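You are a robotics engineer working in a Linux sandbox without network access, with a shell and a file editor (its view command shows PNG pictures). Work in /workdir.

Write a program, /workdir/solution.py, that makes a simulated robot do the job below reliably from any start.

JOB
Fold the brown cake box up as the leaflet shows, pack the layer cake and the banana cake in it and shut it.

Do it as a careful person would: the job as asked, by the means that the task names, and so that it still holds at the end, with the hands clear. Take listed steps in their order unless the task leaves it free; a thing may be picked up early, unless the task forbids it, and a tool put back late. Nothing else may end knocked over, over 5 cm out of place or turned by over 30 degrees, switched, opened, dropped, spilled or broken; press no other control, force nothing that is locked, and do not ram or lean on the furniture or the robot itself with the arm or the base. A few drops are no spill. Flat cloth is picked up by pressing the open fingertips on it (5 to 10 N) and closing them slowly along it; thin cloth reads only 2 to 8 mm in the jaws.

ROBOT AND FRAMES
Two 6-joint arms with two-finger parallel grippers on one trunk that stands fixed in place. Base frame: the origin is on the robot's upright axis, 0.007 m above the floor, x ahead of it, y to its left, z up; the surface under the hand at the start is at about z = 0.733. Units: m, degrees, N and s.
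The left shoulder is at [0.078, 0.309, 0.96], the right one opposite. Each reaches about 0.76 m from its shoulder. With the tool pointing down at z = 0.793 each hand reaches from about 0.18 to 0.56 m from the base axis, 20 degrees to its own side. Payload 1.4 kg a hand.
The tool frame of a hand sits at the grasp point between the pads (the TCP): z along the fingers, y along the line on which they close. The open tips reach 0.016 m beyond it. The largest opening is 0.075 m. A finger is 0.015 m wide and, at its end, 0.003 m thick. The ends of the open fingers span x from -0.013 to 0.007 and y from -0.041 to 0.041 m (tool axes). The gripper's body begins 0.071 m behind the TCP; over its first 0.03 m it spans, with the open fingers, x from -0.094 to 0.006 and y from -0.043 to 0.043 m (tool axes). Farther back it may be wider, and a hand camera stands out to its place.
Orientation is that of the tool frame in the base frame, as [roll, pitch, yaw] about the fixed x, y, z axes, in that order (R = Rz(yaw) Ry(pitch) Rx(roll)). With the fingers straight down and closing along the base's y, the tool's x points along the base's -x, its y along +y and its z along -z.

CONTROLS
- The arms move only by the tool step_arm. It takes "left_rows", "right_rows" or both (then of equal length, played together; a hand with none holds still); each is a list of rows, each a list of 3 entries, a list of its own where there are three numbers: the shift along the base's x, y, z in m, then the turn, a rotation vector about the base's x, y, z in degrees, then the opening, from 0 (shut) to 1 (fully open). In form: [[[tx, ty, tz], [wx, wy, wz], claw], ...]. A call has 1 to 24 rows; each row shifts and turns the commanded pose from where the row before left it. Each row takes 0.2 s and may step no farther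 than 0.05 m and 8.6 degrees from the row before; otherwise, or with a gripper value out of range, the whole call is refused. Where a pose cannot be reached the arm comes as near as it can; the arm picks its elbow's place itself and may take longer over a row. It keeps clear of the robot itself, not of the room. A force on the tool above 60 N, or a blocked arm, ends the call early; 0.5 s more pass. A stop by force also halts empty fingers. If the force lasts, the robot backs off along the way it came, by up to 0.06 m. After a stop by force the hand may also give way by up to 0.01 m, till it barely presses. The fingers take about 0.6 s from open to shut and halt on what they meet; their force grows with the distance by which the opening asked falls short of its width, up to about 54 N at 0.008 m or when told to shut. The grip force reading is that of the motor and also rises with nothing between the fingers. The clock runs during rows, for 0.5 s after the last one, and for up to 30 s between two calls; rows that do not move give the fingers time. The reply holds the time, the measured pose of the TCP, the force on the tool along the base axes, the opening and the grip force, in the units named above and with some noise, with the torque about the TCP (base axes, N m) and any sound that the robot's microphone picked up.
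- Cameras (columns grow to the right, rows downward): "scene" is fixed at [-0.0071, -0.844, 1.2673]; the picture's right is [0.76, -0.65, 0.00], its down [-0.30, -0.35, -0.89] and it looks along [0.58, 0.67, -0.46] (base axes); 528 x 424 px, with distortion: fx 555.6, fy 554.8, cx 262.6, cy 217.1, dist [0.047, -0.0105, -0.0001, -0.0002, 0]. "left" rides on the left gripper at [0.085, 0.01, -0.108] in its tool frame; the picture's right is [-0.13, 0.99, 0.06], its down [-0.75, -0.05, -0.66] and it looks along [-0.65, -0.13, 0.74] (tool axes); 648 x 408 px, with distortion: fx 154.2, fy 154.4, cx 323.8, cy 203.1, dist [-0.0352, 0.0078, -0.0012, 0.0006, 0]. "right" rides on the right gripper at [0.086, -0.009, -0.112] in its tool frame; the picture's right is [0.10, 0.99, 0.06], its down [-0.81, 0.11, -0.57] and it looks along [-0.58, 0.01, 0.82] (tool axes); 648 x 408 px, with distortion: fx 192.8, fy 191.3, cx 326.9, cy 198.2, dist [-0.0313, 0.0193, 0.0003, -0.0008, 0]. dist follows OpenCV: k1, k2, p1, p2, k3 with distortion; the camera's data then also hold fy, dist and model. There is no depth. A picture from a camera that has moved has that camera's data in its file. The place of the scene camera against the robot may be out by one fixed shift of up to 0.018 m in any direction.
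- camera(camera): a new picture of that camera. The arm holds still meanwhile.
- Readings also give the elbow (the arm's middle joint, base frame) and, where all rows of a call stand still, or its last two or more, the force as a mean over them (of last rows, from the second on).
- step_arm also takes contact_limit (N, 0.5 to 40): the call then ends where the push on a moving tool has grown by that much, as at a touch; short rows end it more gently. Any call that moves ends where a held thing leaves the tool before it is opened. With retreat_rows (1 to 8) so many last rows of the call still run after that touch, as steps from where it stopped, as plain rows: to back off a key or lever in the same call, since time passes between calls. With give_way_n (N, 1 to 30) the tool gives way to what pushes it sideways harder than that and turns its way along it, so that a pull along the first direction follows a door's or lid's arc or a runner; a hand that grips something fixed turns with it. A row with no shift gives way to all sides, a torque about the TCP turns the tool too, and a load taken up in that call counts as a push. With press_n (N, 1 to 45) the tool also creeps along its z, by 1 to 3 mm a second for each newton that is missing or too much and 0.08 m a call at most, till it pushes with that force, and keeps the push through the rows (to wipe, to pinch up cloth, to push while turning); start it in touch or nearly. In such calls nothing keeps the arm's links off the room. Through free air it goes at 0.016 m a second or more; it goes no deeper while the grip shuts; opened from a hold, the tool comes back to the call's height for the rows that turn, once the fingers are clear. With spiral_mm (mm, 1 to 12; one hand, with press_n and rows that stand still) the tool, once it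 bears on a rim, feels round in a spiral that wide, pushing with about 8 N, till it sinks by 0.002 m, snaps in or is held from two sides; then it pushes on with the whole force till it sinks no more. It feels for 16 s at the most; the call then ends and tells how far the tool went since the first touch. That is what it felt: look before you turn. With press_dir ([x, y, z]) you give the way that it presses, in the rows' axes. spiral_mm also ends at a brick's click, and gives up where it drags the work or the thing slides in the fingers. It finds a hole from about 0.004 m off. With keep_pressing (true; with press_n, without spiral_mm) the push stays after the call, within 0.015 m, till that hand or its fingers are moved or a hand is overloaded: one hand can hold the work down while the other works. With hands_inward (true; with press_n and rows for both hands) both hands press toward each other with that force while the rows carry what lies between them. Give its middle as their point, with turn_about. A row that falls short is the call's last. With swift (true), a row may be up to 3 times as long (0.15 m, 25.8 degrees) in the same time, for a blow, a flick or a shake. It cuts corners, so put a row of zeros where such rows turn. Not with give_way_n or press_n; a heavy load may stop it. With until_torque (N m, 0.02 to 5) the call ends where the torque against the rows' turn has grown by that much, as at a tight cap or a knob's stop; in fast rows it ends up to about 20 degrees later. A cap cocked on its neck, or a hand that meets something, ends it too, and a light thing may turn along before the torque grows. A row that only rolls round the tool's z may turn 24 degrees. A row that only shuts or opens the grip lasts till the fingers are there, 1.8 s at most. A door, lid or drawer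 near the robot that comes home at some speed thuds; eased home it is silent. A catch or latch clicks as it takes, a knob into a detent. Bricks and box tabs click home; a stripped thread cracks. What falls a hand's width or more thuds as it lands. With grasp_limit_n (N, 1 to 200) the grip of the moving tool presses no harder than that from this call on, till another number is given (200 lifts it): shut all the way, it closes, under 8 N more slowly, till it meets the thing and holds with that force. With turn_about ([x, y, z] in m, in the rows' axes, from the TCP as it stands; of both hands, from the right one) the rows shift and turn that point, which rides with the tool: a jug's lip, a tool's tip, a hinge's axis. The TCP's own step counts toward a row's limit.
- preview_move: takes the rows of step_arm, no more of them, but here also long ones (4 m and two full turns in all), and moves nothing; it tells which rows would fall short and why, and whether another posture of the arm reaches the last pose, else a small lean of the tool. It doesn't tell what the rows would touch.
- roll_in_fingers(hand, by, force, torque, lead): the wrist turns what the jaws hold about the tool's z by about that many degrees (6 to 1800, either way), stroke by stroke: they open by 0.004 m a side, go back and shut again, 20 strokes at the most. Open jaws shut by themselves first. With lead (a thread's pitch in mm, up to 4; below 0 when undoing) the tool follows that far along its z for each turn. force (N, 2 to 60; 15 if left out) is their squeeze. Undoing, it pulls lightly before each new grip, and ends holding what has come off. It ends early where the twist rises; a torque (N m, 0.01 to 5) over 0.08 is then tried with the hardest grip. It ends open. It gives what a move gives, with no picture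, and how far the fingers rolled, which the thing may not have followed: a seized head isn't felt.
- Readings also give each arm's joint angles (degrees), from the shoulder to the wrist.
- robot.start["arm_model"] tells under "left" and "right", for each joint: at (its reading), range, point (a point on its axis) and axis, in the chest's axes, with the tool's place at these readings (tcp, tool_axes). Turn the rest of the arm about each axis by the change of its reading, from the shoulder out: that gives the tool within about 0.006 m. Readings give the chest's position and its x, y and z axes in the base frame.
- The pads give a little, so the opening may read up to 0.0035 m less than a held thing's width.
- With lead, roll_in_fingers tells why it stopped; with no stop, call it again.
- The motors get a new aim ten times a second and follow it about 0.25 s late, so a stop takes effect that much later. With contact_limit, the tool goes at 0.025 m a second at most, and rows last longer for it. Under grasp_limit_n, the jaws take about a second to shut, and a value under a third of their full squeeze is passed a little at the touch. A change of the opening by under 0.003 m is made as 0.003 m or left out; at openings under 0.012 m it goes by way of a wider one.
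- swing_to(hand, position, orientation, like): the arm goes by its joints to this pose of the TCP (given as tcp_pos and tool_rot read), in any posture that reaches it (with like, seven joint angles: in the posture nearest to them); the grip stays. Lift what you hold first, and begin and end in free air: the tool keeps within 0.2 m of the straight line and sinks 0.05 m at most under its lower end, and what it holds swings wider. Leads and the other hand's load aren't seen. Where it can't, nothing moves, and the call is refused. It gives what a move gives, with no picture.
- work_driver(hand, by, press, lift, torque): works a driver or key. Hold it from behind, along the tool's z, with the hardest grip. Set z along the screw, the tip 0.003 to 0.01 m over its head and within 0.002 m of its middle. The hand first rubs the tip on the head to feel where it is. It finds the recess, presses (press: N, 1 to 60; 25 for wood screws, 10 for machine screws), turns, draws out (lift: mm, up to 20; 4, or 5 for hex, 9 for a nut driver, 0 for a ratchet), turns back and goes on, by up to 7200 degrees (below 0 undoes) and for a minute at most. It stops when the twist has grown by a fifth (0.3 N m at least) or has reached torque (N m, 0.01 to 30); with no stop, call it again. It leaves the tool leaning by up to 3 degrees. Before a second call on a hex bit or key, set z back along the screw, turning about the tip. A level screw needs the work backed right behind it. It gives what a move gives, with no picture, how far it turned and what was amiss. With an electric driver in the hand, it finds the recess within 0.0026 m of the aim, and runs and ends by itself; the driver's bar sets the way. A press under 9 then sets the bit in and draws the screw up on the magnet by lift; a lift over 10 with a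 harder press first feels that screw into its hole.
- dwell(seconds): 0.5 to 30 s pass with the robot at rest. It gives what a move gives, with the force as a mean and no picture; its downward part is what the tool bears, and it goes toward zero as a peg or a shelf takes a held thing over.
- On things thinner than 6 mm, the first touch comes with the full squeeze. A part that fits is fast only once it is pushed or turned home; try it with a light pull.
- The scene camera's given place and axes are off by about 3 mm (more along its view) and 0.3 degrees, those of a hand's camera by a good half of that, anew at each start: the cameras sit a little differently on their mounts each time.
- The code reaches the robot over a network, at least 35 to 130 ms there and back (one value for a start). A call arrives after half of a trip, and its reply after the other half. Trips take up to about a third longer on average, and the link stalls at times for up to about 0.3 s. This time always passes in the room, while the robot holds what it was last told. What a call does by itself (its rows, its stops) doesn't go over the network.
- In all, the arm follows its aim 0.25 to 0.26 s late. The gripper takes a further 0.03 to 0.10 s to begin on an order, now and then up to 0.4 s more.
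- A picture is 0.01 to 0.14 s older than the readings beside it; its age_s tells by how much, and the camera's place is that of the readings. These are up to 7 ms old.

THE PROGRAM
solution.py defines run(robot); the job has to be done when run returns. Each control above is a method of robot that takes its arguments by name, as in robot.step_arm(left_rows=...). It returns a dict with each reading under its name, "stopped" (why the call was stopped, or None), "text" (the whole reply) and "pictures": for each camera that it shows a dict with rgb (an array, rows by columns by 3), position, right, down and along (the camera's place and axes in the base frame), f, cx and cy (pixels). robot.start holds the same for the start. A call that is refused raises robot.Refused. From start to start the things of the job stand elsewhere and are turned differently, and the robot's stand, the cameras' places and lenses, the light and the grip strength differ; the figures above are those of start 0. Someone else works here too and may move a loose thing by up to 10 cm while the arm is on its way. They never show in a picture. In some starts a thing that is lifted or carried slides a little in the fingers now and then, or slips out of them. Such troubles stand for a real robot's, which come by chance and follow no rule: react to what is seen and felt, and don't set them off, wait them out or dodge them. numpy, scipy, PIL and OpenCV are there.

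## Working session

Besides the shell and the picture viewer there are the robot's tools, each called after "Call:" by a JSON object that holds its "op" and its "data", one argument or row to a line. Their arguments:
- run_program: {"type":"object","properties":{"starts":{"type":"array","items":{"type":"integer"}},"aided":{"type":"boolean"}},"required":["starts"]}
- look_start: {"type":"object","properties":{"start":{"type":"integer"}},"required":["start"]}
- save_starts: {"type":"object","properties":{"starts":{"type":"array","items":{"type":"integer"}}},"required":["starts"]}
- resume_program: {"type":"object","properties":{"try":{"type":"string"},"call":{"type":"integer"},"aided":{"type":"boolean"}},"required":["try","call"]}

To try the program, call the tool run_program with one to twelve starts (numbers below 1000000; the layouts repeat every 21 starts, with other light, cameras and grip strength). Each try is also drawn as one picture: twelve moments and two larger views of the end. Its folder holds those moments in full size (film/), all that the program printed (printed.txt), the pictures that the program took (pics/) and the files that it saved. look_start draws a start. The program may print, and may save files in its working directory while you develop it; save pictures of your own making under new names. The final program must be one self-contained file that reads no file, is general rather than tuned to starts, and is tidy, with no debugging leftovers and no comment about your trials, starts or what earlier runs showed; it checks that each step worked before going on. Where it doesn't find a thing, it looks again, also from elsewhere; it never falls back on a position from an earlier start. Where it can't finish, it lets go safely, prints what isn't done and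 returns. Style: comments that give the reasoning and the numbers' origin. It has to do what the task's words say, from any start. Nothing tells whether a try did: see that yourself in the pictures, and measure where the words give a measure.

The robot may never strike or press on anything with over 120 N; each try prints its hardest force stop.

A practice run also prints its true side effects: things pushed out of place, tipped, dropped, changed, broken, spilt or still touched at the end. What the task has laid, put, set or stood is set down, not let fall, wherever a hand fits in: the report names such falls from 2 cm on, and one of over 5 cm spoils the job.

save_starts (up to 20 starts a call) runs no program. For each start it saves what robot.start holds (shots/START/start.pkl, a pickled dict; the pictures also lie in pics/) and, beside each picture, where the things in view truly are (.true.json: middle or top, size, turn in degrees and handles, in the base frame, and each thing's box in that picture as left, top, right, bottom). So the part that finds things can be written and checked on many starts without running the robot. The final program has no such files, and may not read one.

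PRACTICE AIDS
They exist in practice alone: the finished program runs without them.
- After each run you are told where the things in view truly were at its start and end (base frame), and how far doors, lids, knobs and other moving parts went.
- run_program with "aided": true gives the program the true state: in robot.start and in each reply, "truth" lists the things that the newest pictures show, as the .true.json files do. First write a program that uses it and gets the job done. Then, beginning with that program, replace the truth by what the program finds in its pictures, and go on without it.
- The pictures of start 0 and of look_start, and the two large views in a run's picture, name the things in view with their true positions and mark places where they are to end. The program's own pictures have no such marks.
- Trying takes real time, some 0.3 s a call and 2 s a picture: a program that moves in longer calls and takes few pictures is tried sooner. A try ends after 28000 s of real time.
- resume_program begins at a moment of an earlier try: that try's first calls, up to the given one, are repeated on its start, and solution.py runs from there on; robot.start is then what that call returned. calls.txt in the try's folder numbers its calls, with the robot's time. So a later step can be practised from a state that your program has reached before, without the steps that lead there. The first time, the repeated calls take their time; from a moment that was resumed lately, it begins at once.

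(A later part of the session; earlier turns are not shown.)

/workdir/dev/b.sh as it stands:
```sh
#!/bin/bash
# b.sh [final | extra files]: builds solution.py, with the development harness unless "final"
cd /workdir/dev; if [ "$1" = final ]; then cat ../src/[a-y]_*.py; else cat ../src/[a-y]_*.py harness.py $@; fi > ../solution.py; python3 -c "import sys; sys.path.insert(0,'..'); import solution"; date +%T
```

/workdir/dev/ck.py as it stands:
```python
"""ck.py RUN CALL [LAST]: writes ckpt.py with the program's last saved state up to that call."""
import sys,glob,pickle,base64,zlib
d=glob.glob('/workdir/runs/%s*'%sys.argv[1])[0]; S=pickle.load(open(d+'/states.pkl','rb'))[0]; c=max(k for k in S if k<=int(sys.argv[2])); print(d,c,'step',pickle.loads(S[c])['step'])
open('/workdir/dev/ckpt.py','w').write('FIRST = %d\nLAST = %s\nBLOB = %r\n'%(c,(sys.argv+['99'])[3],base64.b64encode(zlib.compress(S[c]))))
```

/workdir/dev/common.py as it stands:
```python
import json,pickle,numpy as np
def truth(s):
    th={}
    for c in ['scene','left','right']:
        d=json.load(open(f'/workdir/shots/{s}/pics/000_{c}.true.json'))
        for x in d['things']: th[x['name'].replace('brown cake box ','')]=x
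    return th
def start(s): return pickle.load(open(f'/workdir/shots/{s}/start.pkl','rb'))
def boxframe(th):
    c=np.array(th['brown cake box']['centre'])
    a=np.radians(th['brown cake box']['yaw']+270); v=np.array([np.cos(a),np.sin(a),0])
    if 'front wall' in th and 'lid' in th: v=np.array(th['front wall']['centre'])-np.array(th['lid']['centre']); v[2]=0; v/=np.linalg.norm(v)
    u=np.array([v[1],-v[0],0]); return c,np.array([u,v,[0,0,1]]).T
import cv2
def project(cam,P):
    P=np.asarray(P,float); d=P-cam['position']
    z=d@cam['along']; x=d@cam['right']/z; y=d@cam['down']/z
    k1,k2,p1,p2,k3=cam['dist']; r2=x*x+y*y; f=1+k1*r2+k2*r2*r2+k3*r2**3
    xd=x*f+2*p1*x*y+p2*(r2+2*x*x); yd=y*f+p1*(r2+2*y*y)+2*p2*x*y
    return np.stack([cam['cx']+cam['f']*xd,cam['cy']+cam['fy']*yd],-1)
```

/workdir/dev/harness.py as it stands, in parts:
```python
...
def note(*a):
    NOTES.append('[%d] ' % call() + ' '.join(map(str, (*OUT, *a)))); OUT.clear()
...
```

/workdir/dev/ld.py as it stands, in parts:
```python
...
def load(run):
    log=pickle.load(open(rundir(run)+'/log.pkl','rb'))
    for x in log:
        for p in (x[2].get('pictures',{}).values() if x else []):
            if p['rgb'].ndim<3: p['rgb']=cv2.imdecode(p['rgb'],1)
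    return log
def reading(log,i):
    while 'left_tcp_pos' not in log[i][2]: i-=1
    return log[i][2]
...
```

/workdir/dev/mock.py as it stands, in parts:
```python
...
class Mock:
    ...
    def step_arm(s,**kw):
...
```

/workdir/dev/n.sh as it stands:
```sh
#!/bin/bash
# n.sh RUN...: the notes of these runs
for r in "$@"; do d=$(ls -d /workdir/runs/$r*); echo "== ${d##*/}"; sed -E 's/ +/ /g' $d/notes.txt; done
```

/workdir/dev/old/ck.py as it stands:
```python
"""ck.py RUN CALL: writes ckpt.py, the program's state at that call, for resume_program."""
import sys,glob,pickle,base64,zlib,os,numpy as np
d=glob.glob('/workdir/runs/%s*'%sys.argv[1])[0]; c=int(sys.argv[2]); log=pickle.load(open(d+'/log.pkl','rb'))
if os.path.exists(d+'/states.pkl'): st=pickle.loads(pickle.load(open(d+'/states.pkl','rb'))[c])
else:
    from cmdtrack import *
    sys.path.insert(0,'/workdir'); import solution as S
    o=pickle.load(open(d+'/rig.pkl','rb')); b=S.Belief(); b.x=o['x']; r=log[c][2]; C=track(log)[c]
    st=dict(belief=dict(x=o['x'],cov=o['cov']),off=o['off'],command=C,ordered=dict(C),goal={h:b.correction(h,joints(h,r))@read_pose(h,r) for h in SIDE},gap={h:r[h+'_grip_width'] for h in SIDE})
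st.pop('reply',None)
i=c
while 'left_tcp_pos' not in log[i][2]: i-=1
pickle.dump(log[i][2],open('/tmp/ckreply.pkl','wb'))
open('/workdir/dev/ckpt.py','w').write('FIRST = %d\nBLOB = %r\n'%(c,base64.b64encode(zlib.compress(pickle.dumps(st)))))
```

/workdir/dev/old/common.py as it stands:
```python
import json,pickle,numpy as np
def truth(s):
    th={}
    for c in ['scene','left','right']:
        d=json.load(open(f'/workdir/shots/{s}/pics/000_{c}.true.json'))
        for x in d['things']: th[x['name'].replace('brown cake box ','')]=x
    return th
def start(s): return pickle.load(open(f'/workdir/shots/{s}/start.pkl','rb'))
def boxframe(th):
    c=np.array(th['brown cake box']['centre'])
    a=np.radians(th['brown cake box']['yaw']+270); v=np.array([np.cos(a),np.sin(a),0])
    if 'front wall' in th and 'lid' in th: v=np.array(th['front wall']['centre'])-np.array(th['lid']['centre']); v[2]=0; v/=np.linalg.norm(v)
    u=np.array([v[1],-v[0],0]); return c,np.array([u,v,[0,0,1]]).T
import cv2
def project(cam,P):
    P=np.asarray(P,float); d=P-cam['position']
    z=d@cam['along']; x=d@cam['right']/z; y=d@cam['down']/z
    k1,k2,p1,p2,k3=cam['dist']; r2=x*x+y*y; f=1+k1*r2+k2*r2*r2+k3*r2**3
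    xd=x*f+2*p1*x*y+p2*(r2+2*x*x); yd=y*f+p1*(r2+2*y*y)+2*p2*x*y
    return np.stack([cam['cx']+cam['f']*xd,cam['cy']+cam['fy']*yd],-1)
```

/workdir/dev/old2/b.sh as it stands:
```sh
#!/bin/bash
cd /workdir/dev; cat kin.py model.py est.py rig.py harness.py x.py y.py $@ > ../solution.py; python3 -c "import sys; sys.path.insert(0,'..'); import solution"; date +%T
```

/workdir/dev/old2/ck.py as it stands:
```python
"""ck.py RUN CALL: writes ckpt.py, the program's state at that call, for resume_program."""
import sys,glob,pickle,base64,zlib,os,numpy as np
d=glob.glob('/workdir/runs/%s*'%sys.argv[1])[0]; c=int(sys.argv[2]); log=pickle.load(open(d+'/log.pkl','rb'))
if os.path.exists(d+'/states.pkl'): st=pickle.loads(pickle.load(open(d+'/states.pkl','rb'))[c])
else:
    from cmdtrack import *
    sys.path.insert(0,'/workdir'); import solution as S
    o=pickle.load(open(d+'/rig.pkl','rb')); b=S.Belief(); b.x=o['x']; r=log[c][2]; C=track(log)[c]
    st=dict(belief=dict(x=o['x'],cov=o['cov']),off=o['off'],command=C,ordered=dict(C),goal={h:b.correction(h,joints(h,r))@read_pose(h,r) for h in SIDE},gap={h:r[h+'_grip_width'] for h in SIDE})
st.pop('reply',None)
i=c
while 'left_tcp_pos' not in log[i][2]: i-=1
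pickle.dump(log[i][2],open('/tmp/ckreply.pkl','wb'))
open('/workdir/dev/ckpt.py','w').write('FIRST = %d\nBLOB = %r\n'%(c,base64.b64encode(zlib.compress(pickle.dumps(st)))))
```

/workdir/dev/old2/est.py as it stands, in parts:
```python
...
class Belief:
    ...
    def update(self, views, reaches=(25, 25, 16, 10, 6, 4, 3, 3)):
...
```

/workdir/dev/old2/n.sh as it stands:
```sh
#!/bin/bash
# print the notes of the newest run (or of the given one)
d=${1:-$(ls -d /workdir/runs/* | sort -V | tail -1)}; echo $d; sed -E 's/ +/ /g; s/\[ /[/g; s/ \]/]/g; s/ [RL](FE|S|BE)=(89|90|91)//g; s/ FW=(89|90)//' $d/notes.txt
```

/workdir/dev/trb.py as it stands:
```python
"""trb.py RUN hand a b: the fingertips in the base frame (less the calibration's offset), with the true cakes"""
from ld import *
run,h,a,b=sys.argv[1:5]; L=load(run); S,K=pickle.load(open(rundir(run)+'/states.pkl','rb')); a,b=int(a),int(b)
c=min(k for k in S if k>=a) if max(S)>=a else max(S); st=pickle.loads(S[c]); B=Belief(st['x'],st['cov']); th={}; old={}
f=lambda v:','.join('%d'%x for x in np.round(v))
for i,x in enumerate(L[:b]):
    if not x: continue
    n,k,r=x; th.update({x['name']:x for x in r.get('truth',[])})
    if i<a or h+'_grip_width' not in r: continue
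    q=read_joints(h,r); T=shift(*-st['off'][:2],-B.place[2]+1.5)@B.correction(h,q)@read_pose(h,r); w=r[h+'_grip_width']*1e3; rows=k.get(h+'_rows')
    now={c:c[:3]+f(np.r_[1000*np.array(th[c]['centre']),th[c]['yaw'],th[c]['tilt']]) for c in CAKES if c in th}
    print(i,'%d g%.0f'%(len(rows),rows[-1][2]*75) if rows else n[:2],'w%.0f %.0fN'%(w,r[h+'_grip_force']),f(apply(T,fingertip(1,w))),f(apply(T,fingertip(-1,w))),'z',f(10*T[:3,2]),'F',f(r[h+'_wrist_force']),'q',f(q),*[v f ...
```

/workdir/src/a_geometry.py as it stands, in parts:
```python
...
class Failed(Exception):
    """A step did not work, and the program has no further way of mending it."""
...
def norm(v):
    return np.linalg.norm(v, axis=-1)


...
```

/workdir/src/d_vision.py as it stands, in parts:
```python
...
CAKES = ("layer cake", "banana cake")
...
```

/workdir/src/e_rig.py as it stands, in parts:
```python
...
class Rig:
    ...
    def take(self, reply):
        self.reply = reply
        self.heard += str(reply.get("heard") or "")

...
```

```bash
cd /workdir/dev && cat > t_grip.py <<'EOF'
from ld import *
run,a,b=sys.argv[1:4]; L=load(run); th={}; out=[]
for i,x in enumerate(L[:int(b)]):
    if not x: continue
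    n,k,r=x; th.update({x['name']:x for x in r.get('truth',[])})
    if i<int(a) or 'left_rows' not in k: continue
    g=k['left_rows'][-1][2]*75; dz=sum(row[0][2] for row in k['left_rows'])*1000
    out.append('%d:%.1f>%.1f/%.1fN%s%s%s'%(i,g,r['left_grip_width']*1e3,r['left_grip_force'],' dz%.0f z%.0f'%(dz,1000*th[(sys.argv+['layer cake'])[4]]['centre'][2]) if abs(dz)>6 else '',' '+str(r.get('heard')) if r.get('heard') else '', ' STOP' if r['stopped'] else ''))
print([th[c]['size'] for c in CAKES]); print('  '.join(out))
EOF
./py t_grip.py 055_start8 48 93; ./py t_grip.py 055_start8 940 985; ./py trb.py 055_start8 left 44 50 | cut -c1-170
```

```text
[[0.117, 0.044, 0.031], [0.117, 0.044, 0.031]]
48:69.6>70.0/0.1N dz-8 z748  49:55.6>56.0/0.1N  50:48.6>49.0/0.0N  51:55.1>55.0/0.0N  52:48.1>48.0/0.1N  53:54.6>55.0/0.1N  54:47.6>48.0/0.2N  55:54.1>54.0/0.0N  56:47.1>47.0/0.1N  57:53.6>54.0/0.2N  58:46.6>47.0/0.1N  59:53.1>53.0/0.1N  60:46.1>46.0/0.0N  61:52.6>53.0/0.1N  62:45.6>46.0/0.1N  63:52.1>52.0/0.0N  64:45.1>45.1/0.2N  65:51.6>52.1/0.1N  66:44.6>44.2/0.7N  67:51.1>51.2/0.1N  68:44.1>44.2/0.0N  69:50.6>50.2/0.0N  70:43.6>43.4/1.0N  71:50.6>50.4/0.1N  72:43.1>43.4/0.0N crack  73:50.6>50.4/0.1N  74:42.6>42.4/0.0N  75:50.6>50.4/0.0N  76:42.1>42.4/0.0N  77:50.6>50.4/0.0N  78:41.6>41.4/0.0N  79:50.6>50.4/0.1N  80:41.1>41.4/0.1N  81:50.6>50.4/0.1N  82:40.6>40.4/0.0N  83:50.6>50.4/0.0N  84:40.1>40.4/0.0N  85:50.6>50.4/0.2N  86:39.6>39.4/0.1N  87:50.6>50.4/0.0N  88:39.1>39.4/0.0N  89:50.6>50.4/0.0N  90:38.6>38.5/0.3N  91:50.6>50.5/0.0N  92:38.1>38.6/0.3N
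[[0.117, 0.044, 0.031], [0.117, 0.044, 0.031]]
940:67.9>68.0/0.0N dz-10 z748  941:53.9>54.0/0.1N  942:46.9>47.0/0.1N  943:53.4>53.0/0.2N  944:46.4>46.0/0.2N  945:52.9>53.0/0.1N  946:45.9>46.0/0.0N  947:52.4>52.0/0.2N  948:45.4>45.0/0.1N  949:51.9>52.0/0.1N  950:44.9>45.0/0.1N  951:51.4>51.0/0.1N  952:44.4>44.0/0.0N  953:50.9>51.0/0.1N  954:43.9>44.0/0.0N  955:50.4>50.0/0.0N  956:43.4>43.0/0.1N  957:49.9>50.0/0.0N  958:42.9>43.0/0.1N  959:49.4>49.0/0.0N  960:42.4>42.0/0.1N  961:48.9>49.0/0.0N  962:41.9>42.0/0.0N  963:48.9>49.0/0.1N  964:41.4>41.0/0.0N  965:48.9>49.0/0.1N  966:40.9>41.0/0.1N  967:48.9>49.0/0.1N  968:40.4>40.1/0.2N  969:48.9>49.1/0.2N  970:39.9>40.1/0.0N  971:48.9>49.1/0.0N  972:39.4>39.2/0.1N  973:48.9>49.2/0.1N  974:38.9>39.2/0.4N  975:48.9>49.2/0.0N  976:38.4>38.3/1.1N  977:48.9>49.3/0.1N  978:37.9>37.0/8.7N  979:37.9>37.0/9.1N dz19 z749  980:37.9>37.0/8.8N dz16 z757  981:37.9>37.0/9.1N dz6 z764  982:37.9>37.0/9.0N dz57 z820  983:37.9>37.0/8.8N  984:37.9>37.0/8.4N dz-18 z815
44 1 g70 w70 0N 591,211,46 545,158,46 z 4,-3,-9 F -1,1,0 q -10,51,77,29,14,29 lay562,188,748,-39,0 ban583,315,748,67,0  
45 2 g70 w70 0N 591,211,42 545,158,42 z 4,-3,-9 F 0,0,1 q -10,51,77,29,14,29  
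46 2 g70 w70 0N 588,212,29 542,160,29 z 4,-3,-9 F 1,0,1 q -10,52,79,27,14,29  
47 2 g70 w70 0N 590,212,21 545,159,20 z 4,-3,-9 F -3,1,3 q -10,54,79,25,14,29  
48 2 g70 w70 0N 589,214,13 544,161,13 z 4,-3,-9 F -7,1,3 q -10,54,80,24,14,29  
49 1 g56 w56 0N 585,208,13 548,165,13 z 4,-3,-9 F -1,0,0 q -10,54,80,24,14,29  
```

```bash
cd /workdir/dev && cat > t_grip2.py <<'EOF'
from ld import *
import glob,os
for d in sorted(glob.glob('/workdir/runs/*')):
    if not os.path.exists(d+'/log.pkl'): continue
    try: L=pickle.load(open(d+'/log.pkl','rb'))
    except Exception as e: continue
    th={}; seq=[]; lim=200; prev=75; last=-9
    def flush():
        if seq: print(os.path.basename(d)[:3]+'s'+d.split('start')[-1],seq[0][0],' '.join(s[1] for s in seq[-5:])); seq.clear()
    for i,x in enumerate(L):
        if not x: continue
        n,k,r=x; th.update({x['name']:x for x in r.get('truth',[])})
        if 'left_rows' not in k or n!='step_arm': continue
        lim=k.get('grasp_limit_n',lim); g=k['left_rows'][-1][2]*75; w=r['left_grip_width']*1e3
        near=[c for c in CAKES if c in th and np.linalg.norm(np.array(th[c]['centre'])-r['left_tcp_pos'])<0.045]
        if near and g<prev-2 and g<th[near[0]]['size'][1]*1e3+4:
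            if i>last+3: flush()
            last=i; seq.append(('%d %s W%.0f L%.0f'%(i,near[0][:3],th[near[0]]['size'][1]*1e3,lim),'%.1f>%.1f/%.1f%s'%(g,w,r['left_grip_force'],'CRACK' if 'crack' in str(r.get('heard')) else '')))
            if 'CRACK' in seq[-1][1]: flush()
        elif 'crack' in str(r.get('heard')): flush(); print('   crack at',i)
        prev=g
    flush()
EOF
./py t_grip2.py
```

```text
037s5 377 lay W44 L3 0.0>43.5/6.6
037s5 396 ban W44 L3 0.0>51.2/1.7
040s5 389 lay W44 L3 0.0>43.5/6.9
043s5 49 ban W44 L3 0.0>48.5/1.8
043s5 69 lay W44 L3 0.0>43.7/4.9
043s7 46 ban W47 L3 0.0>46.5/3.0
043s7 69 lay W47 L3 0.0>46.5/2.6
044s0 46 lay W47 L3 0.0>56.3/2.3
044s0 74 ban W47 L3 0.0>46.2/6.7
044s5 43 ban W44 L3 0.0>49.5/6.2
044s5 68 lay W44 L3 0.0>43.5/5.7
044s5 641 lay W44 L3 0.0>44.2/6.4
044s5 668 ban W44 L3 0.0>43.5/6.8
044s7 43 ban W47 L3 0.0>46.5/2.3
044s7 62 lay W47 L3 0.0>46.5/2.3
045s7 631 lay W47 L3 0.0>46.5/2.6
045s7 655 ban W47 L3 0.0>45.5/2.8
047s0 46 lay W47 L3 0.0>53.6/2.6
047s0 65 ban W47 L3 0.0>43.4/0.3
047s1 50 lay W48 L3 0.0>47.2/7.4
047s1 74 ban W48 L3 0.0>47.6/3.5
047s2 67 ban W49 L3 0.0>48.4/6.6
047s3 46 lay W43 L3 0.0>42.8/4.3
047s3 67 ban W43 L3 0.0>42.7/6.5
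047s4 49 lay W45 L3 0.0>49.0/4.3
047s4 72 ban W45 L3 0.0>43.0/5.5
047s4 729 lay W45 L3 0.0>42.6/4.3
047s4 756 ban W45 L3 0.0>43.0/5.4
047s6 53 lay W46 L3 0.0>43.9/8.1
047s6 82 lay W46 L3 0.0>43.3/6.6
047s6 109 lay W46 L3 0.0>43.5/7.4
047s6 138 lay W46 L3 0.0>43.5/6.4
047s6 166 lay W46 L3 0.0>43.9/4.5
047s6 199 lay W46 L3 0.0>43.3/6.9
047s6 228 lay W46 L3 0.0>43.7/5.2
048s0 45 ban W47 L1 0.0>45.8/19.7
048s0 51 ban W47 L1 0.0>45.8/4.9
048s0 57 ban W47 L1 0.0>45.5/4.2
048s0 63 ban W47 L1 0.0>45.5/5.0
048s0 69 ban W47 L1 0.0>47.3/3.0
048s0 75 ban W47 L1 0.0>45.8/3.3
048s0 81 ban W47 L1 0.0>46.9/0.7
048s0 87 ban W47 L1 0.0>44.8/4.7
048s0 93 ban W47 L1 0.0>45.1/2.7
048s0 99 ban W47 L2 0.0>44.1/5.7
048s0 105 ban W47 L2 0.0>44.8/3.1
048s0 111 ban W47 L2 0.0>44.4/3.9
048s0 117 ban W47 L2 0.0>45.1/3.8
048s0 123 ban W47 L2 0.0>44.8/2.7
048s0 129 ban W47 L2 0.0>45.1/2.1
048s0 135 ban W47 L2 0.0>45.5/1.6
048s0 141 ban W47 L2 0.0>44.4/5.6
048s0 147 ban W47 L2 0.0>44.8/2.3
048s0 153 ban W47 L2 0.0>45.1/6.2
048s0 159 ban W47 L2 0.0>45.1/2.3
048s0 165 ban W47 L2 0.0>44.8/3.3
048s0 171 ban W47 L2 0.0>42.7/5.0CRACK
048s0 177 ban W47 L2 0.0>44.4/2.7
048s0 183 ban W47 L2 0.0>43.0/4.4
048s0 189 ban W47 L2 0.0>44.4/0.9
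048s0 195 ban W47 L2 0.0>42.7/5.7
048s0 201 ban W47 L2 0.0>43.4/3.0
048s0 207 ban W47 L3 0.0>42.7/6.7
048s0 213 ban W47 L3 0.0>43.4/2.9
048s0 219 ban W47 L3 0.0>44.1/3.4
048s0 225 ban W47 L3 0.0>43.0/8.7
048s0 231 ban W47 L3 0.0>43.7/2.7
048s0 237 ban W47 L3 0.0>42.7/5.7
048s0 243 ban W47 L3 0.0>42.0/11.6
048s0 249 ban W47 L3 0.0>42.7/5.7
048s0 255 ban W47 L3 0.0>42.3/3.4
   crack at 52
049s4 100 lay W45 L200 47.0>46.6/0.1 44.0>43.7/0.3 41.0>40.6/0.0
049s4 108 lay W45 L200 46.0>45.7/0.7 43.0>42.8/0.3 40.0>40.0/1.6
049s4 115 lay W45 L200 48.0>48.1/0.1 45.0>45.1/0.1 42.0>42.1/0.0 39.0>38.1/6.3
049s4 174 ban W45 L200 47.0>47.3/0.5 44.0>44.2/0.4 41.0>42.0/8.6
049s4 182 ban W45 L200 46.0>46.0/0.4 43.0>43.3/0.0CRACK
049s4 184 ban W45 L200 40.0>40.4/0.0
049s4 189 ban W45 L200 48.0>48.4/0.2 45.0>45.4/0.0 42.0>42.4/0.0 39.0>39.4/0.3
050s1 49 lay W48 L1 0.0>47.6/3.5 0.0>46.4/2.8 0.0>47.6/2.5 0.0>47.2/5.8 0.0>47.6/3.0
050s1 147 ban W48 L200 47.0>46.8/11.1 47.0>47.6/4.1 47.0>46.8/11.0 47.0>47.6/4.6 47.0>46.8/11.0
050s4 47 lay W45 L1 0.0>47.5/3.0 0.0>47.3/3.4 0.0>47.1/4.1 0.0>47.5/3.1 0.0>44.7/4.3CRACK
050s4 112 ban W45 L200 43.0>42.8/6.5 43.0>43.3/3.2 43.0>42.6/8.4 43.0>43.3/3.7 43.0>42.8/6.9
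050s5 44 lay W44 L1 0.0>43.9/1.0 0.0>43.7/5.6 0.0>43.9/1.8 0.0>43.7/5.1 0.0>43.7/5.4
050s7 47 lay W47 L200 46.0>45.5/8.8 46.0>46.2/3.8 46.0>45.5/8.9 46.0>46.2/3.5 46.0>45.5/8.7
050s7 143 ban W47 L1 0.0>45.8/5.6 0.0>46.5/3.1 0.0>46.2/3.9 0.0>46.2/4.6 0.0>45.1/17.5
051s0 49 lay W47 L1 0.0>52.8/5.6
051s0 72 lay W47 L1 0.0>47.6/7.2
051s0 95 ban W47 L200 48.3>47.9/0.0 47.8>47.9/0.2 47.3>47.3/0.9 46.8>47.3/0.9 46.3>46.9/2.6
051s0 733 lay W47 L200 47.1>46.9/0.1 46.6>46.9/0.0 46.1>46.2/0.7 45.6>46.2/0.5 45.1>45.5/2.6
051s0 755 lay W47 L200 44.6>45.1/3.7
051s0 783 ban W47 L200 48.8>49.0/0.1 48.3>47.9/0.1 47.8>47.9/0.1 47.3>47.3/1.4 46.8>45.8/8.2
051s1 49 lay W48 L200 49.3>49.1/0.1 48.8>49.1/0.0 48.3>48.0/0.8 47.8>48.4/0.4 47.3>47.6/2.3
051s1 79 ban W48 L200 50.0>49.5/0.1 49.5>49.5/0.0 49.0>48.8/0.0 48.5>48.8/0.0 48.0>48.0/2.0
051s1 95 ban W48 L200 47.5>46.8/10.8
051s1 739 lay W48 L200 49.7>49.9/0.0 49.2>49.1/0.0 48.7>49.1/0.0 48.2>48.0/0.1 47.7>46.8/9.7
051s1 781 ban W48 L200 49.5>49.9/0.1 49.0>48.8/0.1 48.5>48.8/0.0 48.0>48.0/0.8 47.5>46.8/9.9
051s2 78 ban W49 L200 50.7>51.0/0.1 50.2>50.0/0.4 49.7>50.0/0.1 49.2>49.2/0.8 48.7>48.0/10.8
051s3 72 lay W43 L1 0.0>47.0/5.1
051s3 97 lay W43 L1 0.0>48.2/0.6
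051s3 121 lay W43 L1 0.0>48.8/3.7
051s3 142 lay W43 L200 44.7>45.2/0.5 44.2>44.2/0.2 43.7>44.2/0.1 43.2>43.4/1.1 42.7>43.0/3.7
051s3 184 ban W43 L200 44.9>44.8/0.0 44.4>44.8/0.0 43.9>43.7/0.2 43.4>43.7/0.2 42.9>43.1/2.1
053s2 796 lay W49 L200 50.3>50.0/0.4 49.8>50.0/0.0 49.3>49.2/0.8 48.8>49.2/0.8 48.3>48.0/11.7
053s2 836 ban W49 L200 50.5>50.0/0.3 50.0>50.0/0.1 49.5>49.2/0.1 49.0>49.2/0.0 48.5>48.8/3.6
054s2 802 lay W49 L200 50.3>50.8/0.1 49.8>49.6/0.2 49.3>49.6/0.2 48.8>49.0/1.2 48.3>48.8/3.6
054s2 844 lay W49 L200 50.3>50.0/0.3 49.8>50.0/0.1 49.3>49.2/0.8 48.8>49.2/0.5 48.3>48.0/12.0
054s2 890 ban W49 L200 50.3>50.8/0.1 49.8>49.6/0.6 49.3>49.6/0.5 48.8>49.2/1.4 48.3>48.8/4.2
055s0 50 lay W47 L1 0.0>50.4/5.7
055s0 71 lay W47 L200 48.8>48.6/0.1 48.3>48.6/0.0 47.8>47.6/0.1 47.3>47.6/0.1 46.8>46.9/2.2
055s0 90 lay W47 L200 46.3>46.5/3.3
055s0 122 lay W47 L200 48.8>49.0/0.0 48.3>47.9/0.0 47.8>47.9/0.0 47.3>47.3/0.4 46.8>45.8/8.7
055s0 166 lay W47 L200 48.3>47.9/0.0 47.8>47.9/0.0 47.3>47.3/1.4 46.8>47.3/0.7 46.3>46.9/3.2
055s0 213 lay W47 L200 49.1>48.6/0.1 48.6>48.6/0.2 48.1>47.9/0.5 47.6>47.9/0.3 47.1>47.3/2.1
055s0 256 lay W47 L200 48.5>49.0/0.4 48.0>47.9/0.1 47.5>47.3/1.1 47.0>47.3/0.9 46.5>46.9/2.3
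055s0 305 lay W47 L200 48.3>47.9/0.4 47.8>47.9/0.1 47.3>47.3/1.1 46.8>47.3/0.2 46.3>46.5/3.2
055s0 351 lay W47 L200 48.7>49.0/0.1 48.2>47.9/0.1 47.7>47.9/0.1 47.2>47.3/0.7 46.7>46.5/3.3
055s0 398 lay W47 L200 49.3>49.0/0.0 48.8>49.0/0.0 48.3>47.9/0.2 47.8>47.9/0.0 47.3>47.3/2.7
055s0 416 lay W47 L200 46.8>46.9/3.5
055s0 449 lay W47 L200 48.3>47.9/0.1 47.8>47.9/0.1 47.3>47.9/0.0 46.8>47.3/1.8 46.3>46.9/3.3
055s0 495 lay W47 L200 48.8>49.0/0.0 48.3>47.9/0.1 47.8>47.9/0.3 47.3>47.3/1.4 46.8>45.8/8.3
055s0 541 lay W47 L200 48.5>49.0/0.1 48.0>47.9/0.1 47.5>47.3/0.7 47.0>47.3/0.9 46.5>46.9/2.3
055s3 55 lay W43 L200 44.2>44.0/0.0 43.7>44.0/0.0 43.2>43.1/1.0 42.7>43.1/0.0 42.2>42.1/11.5
055s3 104 ban W43 L200 44.7>45.1/0.3 44.2>44.2/0.4 43.7>44.2/0.2 43.2>43.4/1.1 42.7>43.0/3.0
055s3 670 lay W43 L200 42.4>38.9/33.9 41.9>42.1/0.0 41.4>41.0/0.6 40.9>41.2/0.3 40.4>40.6/2.9
055s3 739 ban W43 L200 44.6>45.0/0.2 44.1>44.0/0.1 43.6>44.0/0.3 43.1>43.2/0.4 42.6>42.8/3.0
055s5 51 ban W44 L1 0.0>48.5/6.0
055s5 76 lay W44 L200 45.4>45.1/0.1 44.9>45.1/0.2 44.4>44.0/0.0 43.9>44.0/0.1 43.4>43.9/3.6
055s6 57 lay W46 L200 47.4>47.1/0.1 46.9>47.1/0.1 46.4>46.2/0.9 45.9>46.2/0.0 45.4>45.6/2.4
055s6 76 lay W46 L200 44.9>45.0/3.0
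055s8 54 lay W44 L200 45.1>45.1/0.2 44.6>44.2/0.7 44.1>44.2/0.0 43.6>43.4/1.0 43.1>43.4/0.0CRACK
055s8 74 lay W44 L200 40.1>40.4/0.0 39.6>39.4/0.1 39.1>39.4/0.0 38.6>38.5/0.3 38.1>38.6/0.3
055s8 109 lay W44 L200 40.0>40.4/0.1 39.5>39.5/0.0 39.0>39.5/0.6 38.6>38.8/1.1 38.0>38.2/2.8
055s8 181 lay W44 L200 40.4>40.2/0.4 39.9>40.2/0.0 39.4>39.4/0.6 38.9>39.4/0.2 38.4>38.4/0.8
055s8 236 lay W44 L200 39.7>39.5/0.5 39.2>39.5/0.0 38.7>38.5/0.0 38.2>38.6/0.4 37.7>38.0/2.3
055s8 942 lay W44 L200 39.9>40.1/0.0 39.4>39.2/0.1 38.9>39.2/0.4 38.4>38.3/1.1 37.9>37.0/8.7
055s8 1017 ban W44 L200 44.4>44.8/0.0 43.9>43.8/0.0 43.4>43.8/0.1 42.9>43.1/1.5 42.4>42.7/2.8
055s9 53 lay W48 L200 49.3>49.0/0.2 48.8>49.0/0.0 48.3>48.0/0.1 47.8>48.0/0.0 47.3>47.4/2.1
055s9 673 lay W48 L200 49.0>48.7/0.2 48.5>48.7/0.0 48.0>47.9/0.9 47.5>47.9/0.2 47.0>47.4/2.5
055s9 724 ban W48 L200 48.7>49.0/0.1 48.2>48.0/0.1 47.7>48.0/0.0 47.2>47.4/1.8 46.7>47.1/3.6
```

```bash
cd /workdir/dev && cat > t_g3.py <<'EOF'
from ld import *
for run,a,b in (('050_start1',140,160),('055_start3',668,686),('055_start0',130,134),('055_start0',172,179),('055_start8',70,73)):
    L=load(run); print(run)
    for i in range(a,b):
        n,k,r=L[i]
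        if 'left_rows' in k: print(' ',i,[round(x[2]*75,2) for x in k['left_rows']][-4:],len(k['left_rows']),np.round(1000*np.sum([x[0] for x in k['left_rows']],0),1),k.get('grasp_limit_n'),'%.1f %.1fN'%(r['left_grip_width']*1e3,r['left_grip_force']),'dt %.2f'%(r['time_s']-reading(L,i-1)['time_s']),r['stopped'] or '')
        else: print(' ',i,n)
EOF
./py t_g3.py | cut -c1-150
```

```text
050_start1
  140 [75.0, 75.0, 75.0, 75.0] 8 [ -54.4 -143.1   -0.3] None 74.9 0.0N dt 2.20 
  141 [75.0, 75.0] 2 [ -1.7   0.5 -36.1] None 74.9 0.0N dt 1.10 
  142 [75.0] 1 [-3.1 -0.2 -6.2] None 74.9 0.0N dt 0.90 
  143 [75.0] 1 [1.8 0.2 3. ] None 74.9 0.0N dt 0.80 
  144 [75.0] 1 [1.1 0.1 1.9] None 74.9 0.1N dt 0.80 
  145 [75.0, 75.0, 75.0] 3 [ -0.7   0.  -36. ] None 74.9 0.1N dt 1.20 
  146 [65.34] 1 [0. 0. 0.] 200 65.1 0.0N dt 1.10 
  147 [51.0] 1 [0. 0. 0.] None 51.1 0.0N dt 1.00 
  148 [60.36] 1 [0. 0. 0.] 200 60.1 0.1N dt 1.10 
  149 [50.0] 1 [0. 0. 0.] None 49.9 0.0N dt 1.00 
  150 [61.74] 1 [0. 0. 0.] 200 62.0 0.1N dt 1.00 
  151 [49.0] 1 [0. 0. 0.] None 49.1 0.0N dt 1.10 
  152 [57.5] 1 [0. 0. 0.] 200 58.1 0.1N dt 1.00 
  153 [48.0] 1 [0. 0. 0.] None 48.0 0.3N dt 1.00 
  154 [61.0] 1 [0. 0. 0.] 200 60.8 0.0N dt 1.00 
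  155 [47.0] 1 [0. 0. 0.] None 47.6 2.9N dt 1.00 
  156 [60.72] 1 [0. 0. 0.] 200 60.5 0.1N dt 1.10 
  157 [47.0] 1 [0. 0. 0.] None 47.6 4.2N dt 0.80 
  158 [57.44] 1 [0. 0. 0.] 200 57.3 0.1N dt 1.10 
  159 [47.0] 1 [0. 0. 0.] None 46.8 11.5N dt 0.80 
055_start3
  668 [47.4] 1 [0. 0. 0.] 200 47.0 0.1N dt 1.00 
  669 [53.9] 1 [0. 0. 0.] None 54.0 0.1N dt 0.90 
  670 [46.9] 1 [0. 0. 0.] 200 47.0 0.0N dt 1.00 
  671 [53.4] 1 [0. 0. 0.] None 53.0 0.1N dt 1.00 
  672 [46.4] 1 [0. 0. 0.] 200 46.1 0.0N dt 0.90 
  673 [52.9] 1 [0. 0. 0.] None 53.0 0.0N dt 1.00 
  674 [45.9] 1 [0. 0. 0.] 200 46.1 0.0N dt 0.90 
  675 [52.4] 1 [0. 0. 0.] None 52.1 0.0N dt 0.80 
  676 [45.4] 1 [0. 0. 0.] 200 45.2 0.6N dt 1.00 
  677 [51.9] 1 [0. 0. 0.] None 52.2 0.0N dt 0.90 
  678 [44.9] 1 [0. 0. 0.] 200 45.2 0.1N dt 0.80 
  679 [51.4] 1 [0. 0. 0.] None 51.2 0.1N dt 1.00 
  680 [44.4] 1 [0. 0. 0.] 200 44.2 0.7N dt 0.90 
  681 [50.9] 1 [0. 0. 0.] None 51.2 0.1N dt 1.00 
  682 [43.9] 1 [0. 0. 0.] 200 44.2 0.3N dt 0.80 
  683 [50.4] 1 [0. 0. 0.] None 50.2 0.1N dt 0.90 
  684 [43.4] 1 [0. 0. 0.] 200 43.3 0.1N dt 0.80 
  685 [49.9] 1 [0. 0. 0.] None 50.3 0.1N dt 0.90 
055_start0
  130 [47.27] 1 [0. 0. 0.] 200 47.3 0.4N dt 1.00 
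  131 [53.77] 1 [0. 0. 0.] None 54.2 0.0N dt 0.90 
  132 [46.78] 1 [0. 0. 0.] 200 45.8 8.7N dt 1.20 
  133 [46.78, 46.78] 2 [ 1.5  0.  18.6] None 45.8 8.4N dt 0.90 
055_start0
  172 [48.81] 1 [0. 0. 0.] 200 49.0 0.1N dt 0.90 
  173 [55.31] 1 [0. 0. 0.] None 54.9 0.1N dt 0.80 
  174 [48.31] 1 [0. 0. 0.] 200 47.9 0.0N dt 1.00 
  175 [54.81] 1 [0. 0. 0.] None 54.9 0.1N dt 1.00 
  176 [47.81] 1 [0. 0. 0.] 200 47.9 0.0N dt 0.90 
  177 [54.31] 1 [0. 0. 0.] None 53.9 0.1N dt 0.80 
  178 [47.31] 1 [0. 0. 0.] 200 47.3 1.4N dt 0.90 
055_start8
  70 [43.59] 1 [0. 0. 0.] 200 43.4 1.0N dt 1.00 
  71 [50.59] 1 [0. 0. 0.] None 50.4 0.1N dt 0.90 
  72 [43.09] 1 [0. 0. 0.] 200 43.4 0.0N dt 1.70 
```

```bash
cd /workdir/dev && cat > t_g3.py <<'EOF'
from ld import *
for run,a,b in (('050_start1',153,215),('050_start4',118,170),('050_start7',52,100),('055_start3',684,692)):
    L=load(run); o=[]
    for i in range(a,min(b,len(L))):
        n,k,r=L[i]
        if 'left_rows' in k:
            g=[round(x[2]*75,1) for x in k['left_rows']]; mv=np.abs(1000*np.sum([x[0] for x in k['left_rows']],0)).max()
            o.append('%s%s%s'%(g[0] if len(set(g))==1 else g,'x%d'%len(g) if len(g)>1 else '','m%.2g'%mv if mv>1e-9 else '')+('L%s'%k['grasp_limit_n'] if k.get('grasp_limit_n',200)!=200 else '')+('>%.1f/%.1fN/%.1fs |'%(r['left_grip_width']*1e3,r['left_grip_force'],r['time_s']-reading(L,i-1)['time_s']) if r['left_grip_force']>1.5 else ''))
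    print(run,' '.join(o))
EOF
./py t_g3.py
```

```text
050_start1 48.0 61.0 47.0>47.6/2.9N/1.0s | 60.7 47.0>47.6/4.2N/0.8s | 57.4 47.0>46.8/11.5N/0.8s | 61.3 47.0>47.6/3.8N/1.4s | 56.4 47.0>46.8/11.3N/1.2s | 58.0 47.0>47.6/3.9N/1.1s | 56.9 47.0>46.8/11.4N/1.0s | 58.7 47.0>47.6/4.5N/0.8s | 60.8 47.0>46.8/10.9N/1.3s | 57.4 47.0>47.6/4.1N/0.8s | 56.3 47.0>46.8/11.0N/0.8s | 58.4 47.0>47.6/4.3N/1.1s | 57.2 47.0>46.8/11.4N/1.0s | 56.5 47.0>47.6/3.8N/1.0s | 59.5 47.0>46.8/10.6N/1.3s | 57.8 47.0>47.6/3.9N/1.0s | 60.0 47.0>46.8/11.0N/0.8s | 57.2 47.0>47.6/4.6N/1.1s | 61.7 47.0>46.8/11.4N/0.8s | 58.2 47.0>47.6/3.7N/1.1s | 56.6 47.0>46.8/11.5N/1.2s | 59.8 47.0>47.6/3.8N/1.1s | 61.6 47.0>46.8/10.7N/1.2s | 58.6 47.0>47.6/4.1N/1.1s | 61.7 47.0>46.8/11.0N/1.2s | 59.0 47.0>47.6/4.1N/1.0s | 58.6 47.0>46.8/10.8N/1.2s | 59.7 47.0>47.6/3.9N/1.0s | 62.0 47.0>46.8/10.9N/1.2s | 61.7 47.0>47.6/4.3N/1.0s | 58.8
050_start4 45.0 53.8 44.0>44.2/1.6N/1.0s | 56.3 43.0>43.0/6.6N/1.3s | 43.0m6>43.0/5.9N/0.9s | 55.2 43.0>43.7/3.2N/1.0s | 53.9 43.0>43.3/4.1N/1.0s | 54.9 43.0>42.8/8.4N/1.1s | 43.0m5.7>42.8/8.2N/0.8s | 57.3 43.0>43.3/4.3N/1.0s | 57.6 43.0>42.8/8.5N/1.2s | 43.0m3.8>42.8/8.0N/0.8s | 54.1 43.0>43.3/3.6N/1.0s | 55.4 43.0>42.8/8.1N/1.1s | 43.0m3.9>42.8/8.0N/0.9s | 53.9 43.0>43.3/3.7N/1.1s | 55.6 43.0>42.6/7.8N/1.2s | 43.0m1.2>42.8/7.8N/0.8s | 54.0 43.0>43.3/3.6N/1.1s | 54.3 43.0>42.8/7.3N/1.2s | 57.3 43.0>43.3/3.8N/1.0s | 53.4 43.0>42.8/8.3N/1.3s | 55.7 43.0>43.3/3.4N/1.1s | 52.5 43.0>42.6/8.2N/1.1s | 43.0m0.54>42.6/8.3N/0.9s | 57.0 43.0>43.3/3.3N/1.0s | 56.7 43.0>42.6/7.8N/1.1s | 43.0m0.44>42.6/7.6N/0.9s | 53.4 43.0>43.3/2.9N/1.1s | 57.3 43.0>42.8/6.6N/1.1s | 43.0m0.44>42.8/6.2N/0.9s | 52.4
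050_start7 56.1 47.0 59.9 46.0>46.5/2.3N/1.1s | 60.5 46.0>46.2/3.8N/0.8s | 58.6 46.0>45.5/8.9N/1.3s | 59.4 46.0>46.2/3.4N/1.0s | 58.3 46.0>45.5/9.4N/1.2s | 60.6 46.0>46.2/3.4N/1.0s | 59.9 46.0>45.5/9.1N/1.4s | 55.0 46.0>46.2/3.1N/1.0s | 60.1 46.0>45.5/9.1N/1.3s | 55.2 46.0>46.2/3.7N/1.0s | 59.4 46.0>45.5/8.7N/1.2s | 56.1 46.0>46.2/3.4N/1.1s | 60.2 46.0>45.5/9.5N/1.2s | 58.2 46.0>46.2/3.4N/1.1s | 56.8 46.0>45.5/9.0N/1.2s | 57.5 46.0>46.2/3.0N/1.0s | 55.2 46.0>45.5/9.7N/1.3s | 55.7 46.0>46.2/4.2N/0.8s | 59.0 46.0>45.5/10.1N/1.2s | 58.9 46.0>46.2/3.5N/1.1s | 58.7 46.0>45.5/9.9N/1.2s | 57.3 46.0>46.2/4.1N/1.0s | 61.0 46.0>45.5/9.2N/1.3s |
055_start3 43.4 49.9 42.9 49.9 42.4>38.9/33.9N/1.0s | 42.4m1.5 49.9 41.9
```

```bash
cd /workdir/dev && cat > x.py <<'EOF'

def lift_gently(hand, width):
    rig = hand.rig
    def go(gaps, move=0, **k):
        rig.take(rig.robot.step_arm(left_rows=[[[0, 0, move * 1e-3], [0, 0, 0], g / 74.87] for g in gaps], **k)); return '%.1f/%.0f' % (hand.width, hand.squeeze)
    for a in range(53, 40, -1):
        go([a + 7]); r = go([a])
        if hand.squeeze > 1.8: break
    note('a', a, r)
    V = {'base': lambda: (go([a + 7], grasp_limit_n=200), go([a]))[1],
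         'nolimitarg': lambda: (go([a + 7]), go([a]))[1],
         'open3': lambda: (go([a + 3.2]), go([a]))[1],
         'open4': lambda: (go([a + 4]), go([a]))[1],
         'ramp': lambda: (go([a + 12]), go([a + 8, a + 4, a]))[1],
         'twoopen': lambda: (go([a + 7]), go([a + 12]), go([a]))[2],
         'moving': lambda: (go([a + 7], -0.3), go([a], 0.3), go([a]))[2],
         'samecall': lambda: go([a + 7, a]),
         'L4': lambda: (go([a + 7], grasp_limit_n=4), go([a]))[1],
         'L1': lambda: (go([a + 7], grasp_limit_n=1), go([a]))[1],
         'L3-2': lambda: (go([a + 7], grasp_limit_n=3), go([a - 2]))[1],
         'L6': lambda: (go([a + 7], grasp_limit_n=6), go([a]))[1],
         'a+1': lambda: (go([a + 7], grasp_limit_n=200), go([a + 1]))[1],
         'a-1': lambda: (go([a + 7], grasp_limit_n=200), go([a - 1]))[1],
         }
    for name, f in V.items(): note(name, *[f() for _ in range(9)])
    go([70]); raise Failed('experiment over')
EOF
./py ck.py 055_start9 40 1; ./b.sh ckpt.py x.py
```

```text
/workdir/runs/055_start9 35 step 1
16:56:11
```

Call:
{"op": "resume_program", "data": {
  "try": "055_start9",
  "call": 35,
  "aided": true
}}

```text
start 9: the program ran to its end; ended at 373 s after 303 calls; force stops 0; side effects: order layer cake broken; picture: runs/057_start9/film.png
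truly, at the start (base frame, m): brown cake box middle [0.479, -0.159, 0.739], turned 165.0 degrees; layer cake middle [0.627, 0.062, 0.752], turned -44.0 degrees; brown cake box inside top [0.479, -0.161, 0.74], turned 165.0 degrees; banana cake middle [0.616, 0.241, 0.752], turned 37.0 degrees; brown cake box right back ear middle [0.338, -0.233, 0.739], turned to 0.0 degrees (shut 90.0, open 0.0); brown cake box right side middle [0.365, -0.129, 0.739], turned to -0.0 degrees (shut 90.0, open 0.0); brown cake box right lid wing middle [0.321, -0.34, 0.739], turned to 0.0 degrees (shut 90.0, open 0.0); brown cake box right front ear middle [0.392, -0.025, 0.739], turned to -0.0 degrees (shut 90.0, open 0.0); brown cake box back wall middle [0.452, -0.264, 0.739], turned to -0.0 degrees (shut 90.0, open 0.0); brown cake box lid middle [0.426, -0.364, 0.739], turned to -0.0 degrees (shut 90.0, open 0.0); brown cake box front wall middle [0.507, -0.054, 0.739], turned to -0.0 degrees (shut 90.0, open 0.0); brown cake box wall top middle [0.514, -0.025, 0.739], turned to -0.0 degrees (shut 90.0, open 0.0); brown cake box inner wall middle [0.522, 0.003, 0.739], turned to -0.0 degrees (shut 90.0, open 0.0); brown cake box left back ear middle [0.566, -0.293, 0.739], turned to 0.0 degrees (shut 90.0, open 0.0); brown cake box left side middle [0.594, -0.189, 0.739], turned to -0.0 degrees (shut 90.0, open 0.0); brown cake box lid flap middle [0.401, -0.459, 0.739], turned to 0.0 degrees (shut 90.0, open 0.0)
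truly, at the end (base frame, m): brown cake box middle [0.479, -0.159, 0.739], turned 165.0 degrees; layer cake middle [0.627, 0.061, 0.752], turned -43.0 degrees; brown cake box inside top [0.479, -0.161, 0.74], turned 165.0 degrees; banana cake middle [0.616, 0.241, 0.752], turned 37.0 degrees; brown cake box right lid wing middle [0.321, -0.34, 0.739], turned to 0.0 degrees (shut 90.0, open 0.0); brown cake box lid flap middle [0.401, -0.459, 0.739], turned to 0.0 degrees (shut 90.0, open 0.0); brown cake box lid middle [0.426, -0.364, 0.739], turned to -0.0 degrees (shut 90.0, open 0.0); brown cake box right back ear middle [0.338, -0.233, 0.739], turned to 0.0 degrees (shut 90.0, open 0.0); brown cake box back wall middle [0.452, -0.264, 0.739], turned to -0.0 degrees (shut 90.0, open 0.0); brown cake box left lid wing middle [0.529, -0.394, 0.739], turned to 0.0 degrees (shut 90.0, open 0.0); brown cake box left back ear middle [0.566, -0.293, 0.739], turned to 0.0 degrees (shut 90.0, open 0.0); brown cake box right side middle [0.365, -0.129, 0.739], turned to -0.0 degrees (shut 90.0, open 0.0); brown cake box left side middle [0.594, -0.189, 0.739], turned to -0.0 degrees (shut 90.0, open 0.0); brown cake box right front ear middle [0.392, -0.025, 0.739], turned to -0.0 degrees (shut 90.0, open 0.0); brown cake box inner wall middle [0.522, 0.003, 0.739], turned to -0.0 degrees (shut 90.0, open 0.0); brown cake box front wall middle [0.507, -0.054, 0.739], turned to -0.0 degrees (shut 90.0, open 0.0)
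truly, parts that move: brown cake box right back ear turns from 90 (shut) to 0 (open) degrees: 0 at the start, 0 to 0 on the way, 0 at the end; brown cake box right side turns from 90 (shut) to 0 (open) degrees: -0 at the start, -0 to -0 on the way, -0 at the end; brown cake box right lid wing turns from 90 (shut) to 0 (open) degrees: 0 at the start, 0 to 0 on the way, 0 at the end; brown cake box right front ear turns from 90 (shut) to 0 (open) degrees: -0 at the start, -0 to -0 on the way, -0 at the end; brown cake box back wall turns from 90 (shut) to 0 (open) degrees: -0 at the start, -0 to -0 on the way, -0 at the end; brown cake box lid turns from 90 (shut) to 0 (open) degrees: -0 at the start, -0 to -0 on the way, -0 at the end; brown cake box front wall turns from 90 (shut) to 0 (open) degrees: -0 at the start, -0 to -0 on the way, -0 at the end; brown cake box wall top turns from 90 (shut) to 0 (open) degrees: -0 at the start, -0 to -0 on the way, -0 at the end
Stopped, because experiment over. Not done: make room for folding
```

```bash
cd /workdir/dev && ./n.sh 057 | cut -c1-250
```

```text
== 057_start9
[65] <39 no ban> <46 lay q89 -2,2,1> a 47 47.6/3
[83] base 46.6/8 46.5/8 46.5/8 46.5/9 46.5/8 46.5/8 46.5/8 46.5/8 46.5/8
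[101] nolimitarg 46.5/9 46.5/9 46.5/9 46.5/8 46.5/8 46.4/9 46.4/9 46.4/8 46.4/8
[119] open3 46.4/8 46.4/8 46.4/8 46.4/8 46.4/8 46.4/8 46.4/9 46.4/9 46.4/8
[137] open4 46.4/9 46.4/8 46.4/9 46.4/8 46.4/9 46.4/10 46.4/9 46.4/9 46.4/8
[155] ramp 46.4/9 46.4/8 46.4/9 46.4/9 46.4/9 46.4/8 46.4/9 46.4/8 46.4/9
[182] twoopen 46.4/9 46.4/9 46.4/9 46.4/8 46.4/9 46.4/9 46.4/9 46.4/8 46.4/8
[209] {190 heard: crack} moving 46.4/9 46.4/9 47.4/0 47.4/0 47.4/0 47.4/0 47.4/0 47.4/0 47.4/0
[218] samecall 47.2/0 47.2/0 47.2/0 47.2/0 47.2/0 47.2/0 47.2/0 47.2/0 47.2/0
[236] L4 48.2/0 48.2/0 48.3/0 45.6/0 47.6/0 47.6/0 47.6/0 47.6/0 47.7/0
[254] L1 47.7/0 47.7/0 46.7/0 44.8/0 44.8/0 46.7/0 44.8/0 44.9/0 44.9/0
[272] L3-2 44.9/0 44.9/0 44.9/0 44.9/0 44.0/0 45.0/0 45.0/0 44.0/0 45.0/0
[290] L6 47.0/0 48.0/0 47.0/0 48.4/0 48.7/0 47.9/0 47.9/0 46.7/0 47.9/0
[308] a+1 47.9/0 47.9/0 47.9/0 47.9/0 47.9/0 47.9/0 47.9/0 47.9/0 47.9/0
[326] a-1 45.8/0 45.8/0 45.8/0 45.8/0 45.8/0 45.8/0 45.8/0 45.8/0 45.8/0
[327] FAILED experiment over 
[338] END cpu 5
```

```bash
cd /workdir/dev && cat > t_g4.py <<'EOF'
from ld import *
L=load('057_start9')
print(' '.join('%d:%.1f>%.1f/%.0fN/%.1fs'%(i,L[i][1]['left_rows'][-1][2]*74.87,L[i][2]['left_grip_width']*1e3,L[i][2]['left_grip_force'],L[i][2]['time_s']-L[i-1][2]['time_s']) for i in range(183,194)))
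print('durations of hard closes',' '.join('%.1f'%(L[i][2]['time_s']-L[i-1][2]['time_s']) for i in range(64,182) if L[i][2]['left_grip_force']>5))
print(' '.join('%.0f>%.1f/%.1fs'%(L[i][1]['left_rows'][-1][2]*74.87,L[i][2]['left_grip_width']*1e3,L[i][2]['time_s']-L[i-1][2]['time_s']) for i in range(219,256)))
for run in ['055_start%d'%s for s in (0,3,5,6,8,9)]:
    L=load(run); o=[]; n=0; long=[]
    for h in ('left','right'):
        prev=75
        for i,x in enumerate(L):
            if not x or h+'_rows' not in x[1]: continue
            g=x[1][h+'_rows'][-1][2]*74.87; w=x[2][h+'_grip_width']*1e3
            if g<prev-3 and g>12:
                n+=1; dt=x[2]['time_s']-reading(L,i-1)['time_s']
                if w<g-1.4: o.append('%d:%.0f>%.1f>%.1f/%.0fN(%d rows %.1fs)'%(i,prev,g,w,x[2][h+'_grip_force'],len(x[1][h+'_rows']),dt))
                elif len(x[1][h+'_rows'])==1 and dt>1.35 and L[i-1][0]=='step_arm': long.append('%d:%.0f>%.1f>%.1f %.1fs'%(i,prev,g,w,dt))
            prev=g
    print(run,n,*o,'| long',*long)
EOF
./py t_g4.py
```

```text
183:54.0>54.5/0N/0.8s 184:47.0>46.4/9N/0.8s 185:47.0>46.4/9N/0.8s 186:54.0>54.5/0N/0.9s 187:47.0>46.4/8N/1.2s 188:47.0>46.4/9N/0.8s 189:54.0>54.5/0N/0.8s 190:47.0>47.4/0N/1.4s 191:47.0>47.4/0N/0.9s 192:54.0>54.5/0N/1.0s 193:47.0>47.4/0N/1.0s
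durations of hard closes 1.2 1.2 1.4 1.4 1.2 1.1 1.2 0.8 0.8 1.2 1.2 1.1 1.2 1.1 1.1 1.2 0.8 0.8 1.3 0.8 0.8 1.3 0.8 1.3 1.3 1.2 1.2 1.2 0.8 0.8 1.2 1.0 1.2 1.2 1.0 1.2 1.4 1.4 1.1 1.4 1.5 1.5 1.4 1.4 1.4 1.1 1.2 1.2 1.2 1.2 1.2 1.4 1.2
54>54.2/1.0s 47>48.2/1.2s 54>54.2/0.8s 47>48.2/1.2s 54>54.2/0.8s 47>48.3/1.0s 54>54.3/1.0s 47>45.6/1.0s 54>53.6/0.9s 47>47.6/1.1s 54>53.6/0.9s 47>47.6/1.0s 54>53.6/1.0s 47>47.6/1.0s 54>53.6/1.2s 47>47.6/0.8s 54>53.6/0.8s 47>47.7/1.0s 54>53.7/0.8s 47>47.7/0.8s 54>53.7/1.0s 47>47.7/1.0s 54>53.7/1.0s 47>46.7/1.0s 54>53.7/1.0s 47>44.8/0.9s 54>53.8/1.0s 47>44.8/1.0s 54>53.8/1.0s 47>46.7/1.0s 54>53.8/1.0s 47>44.8/0.8s 54>53.8/1.0s 47>44.9/1.0s 54>53.9/1.0s 47>44.9/0.9s 54>53.9/1.0s
055_start0 114 | long 270:54>46.9>47.3 5.6s 319:54>46.7>47.3 5.6s
055_start3 94 688:50>42.3>38.9/34N(1 rows 1.0s) | long 71:50>42.7>43.1 5.6s
055_start5 42 397:33>18.0>16.2/2N(8 rows 3.0s) 928:33>18.0>16.0/2N(6 rows 2.5s) | long
055_start6 15 | long 69:53>45.9>46.2 5.5s
055_start8 165 | long 72:50>43.0>43.4 1.7s 147:49>38.0>38.2 1.5s 246:52>44.6>45.1 1.4s 675:36>31.4>31.1 1.6s
055_start9 66 | long 407:36>31.4>30.2 1.4s 687:54>47.4>47.9 5.6s
```

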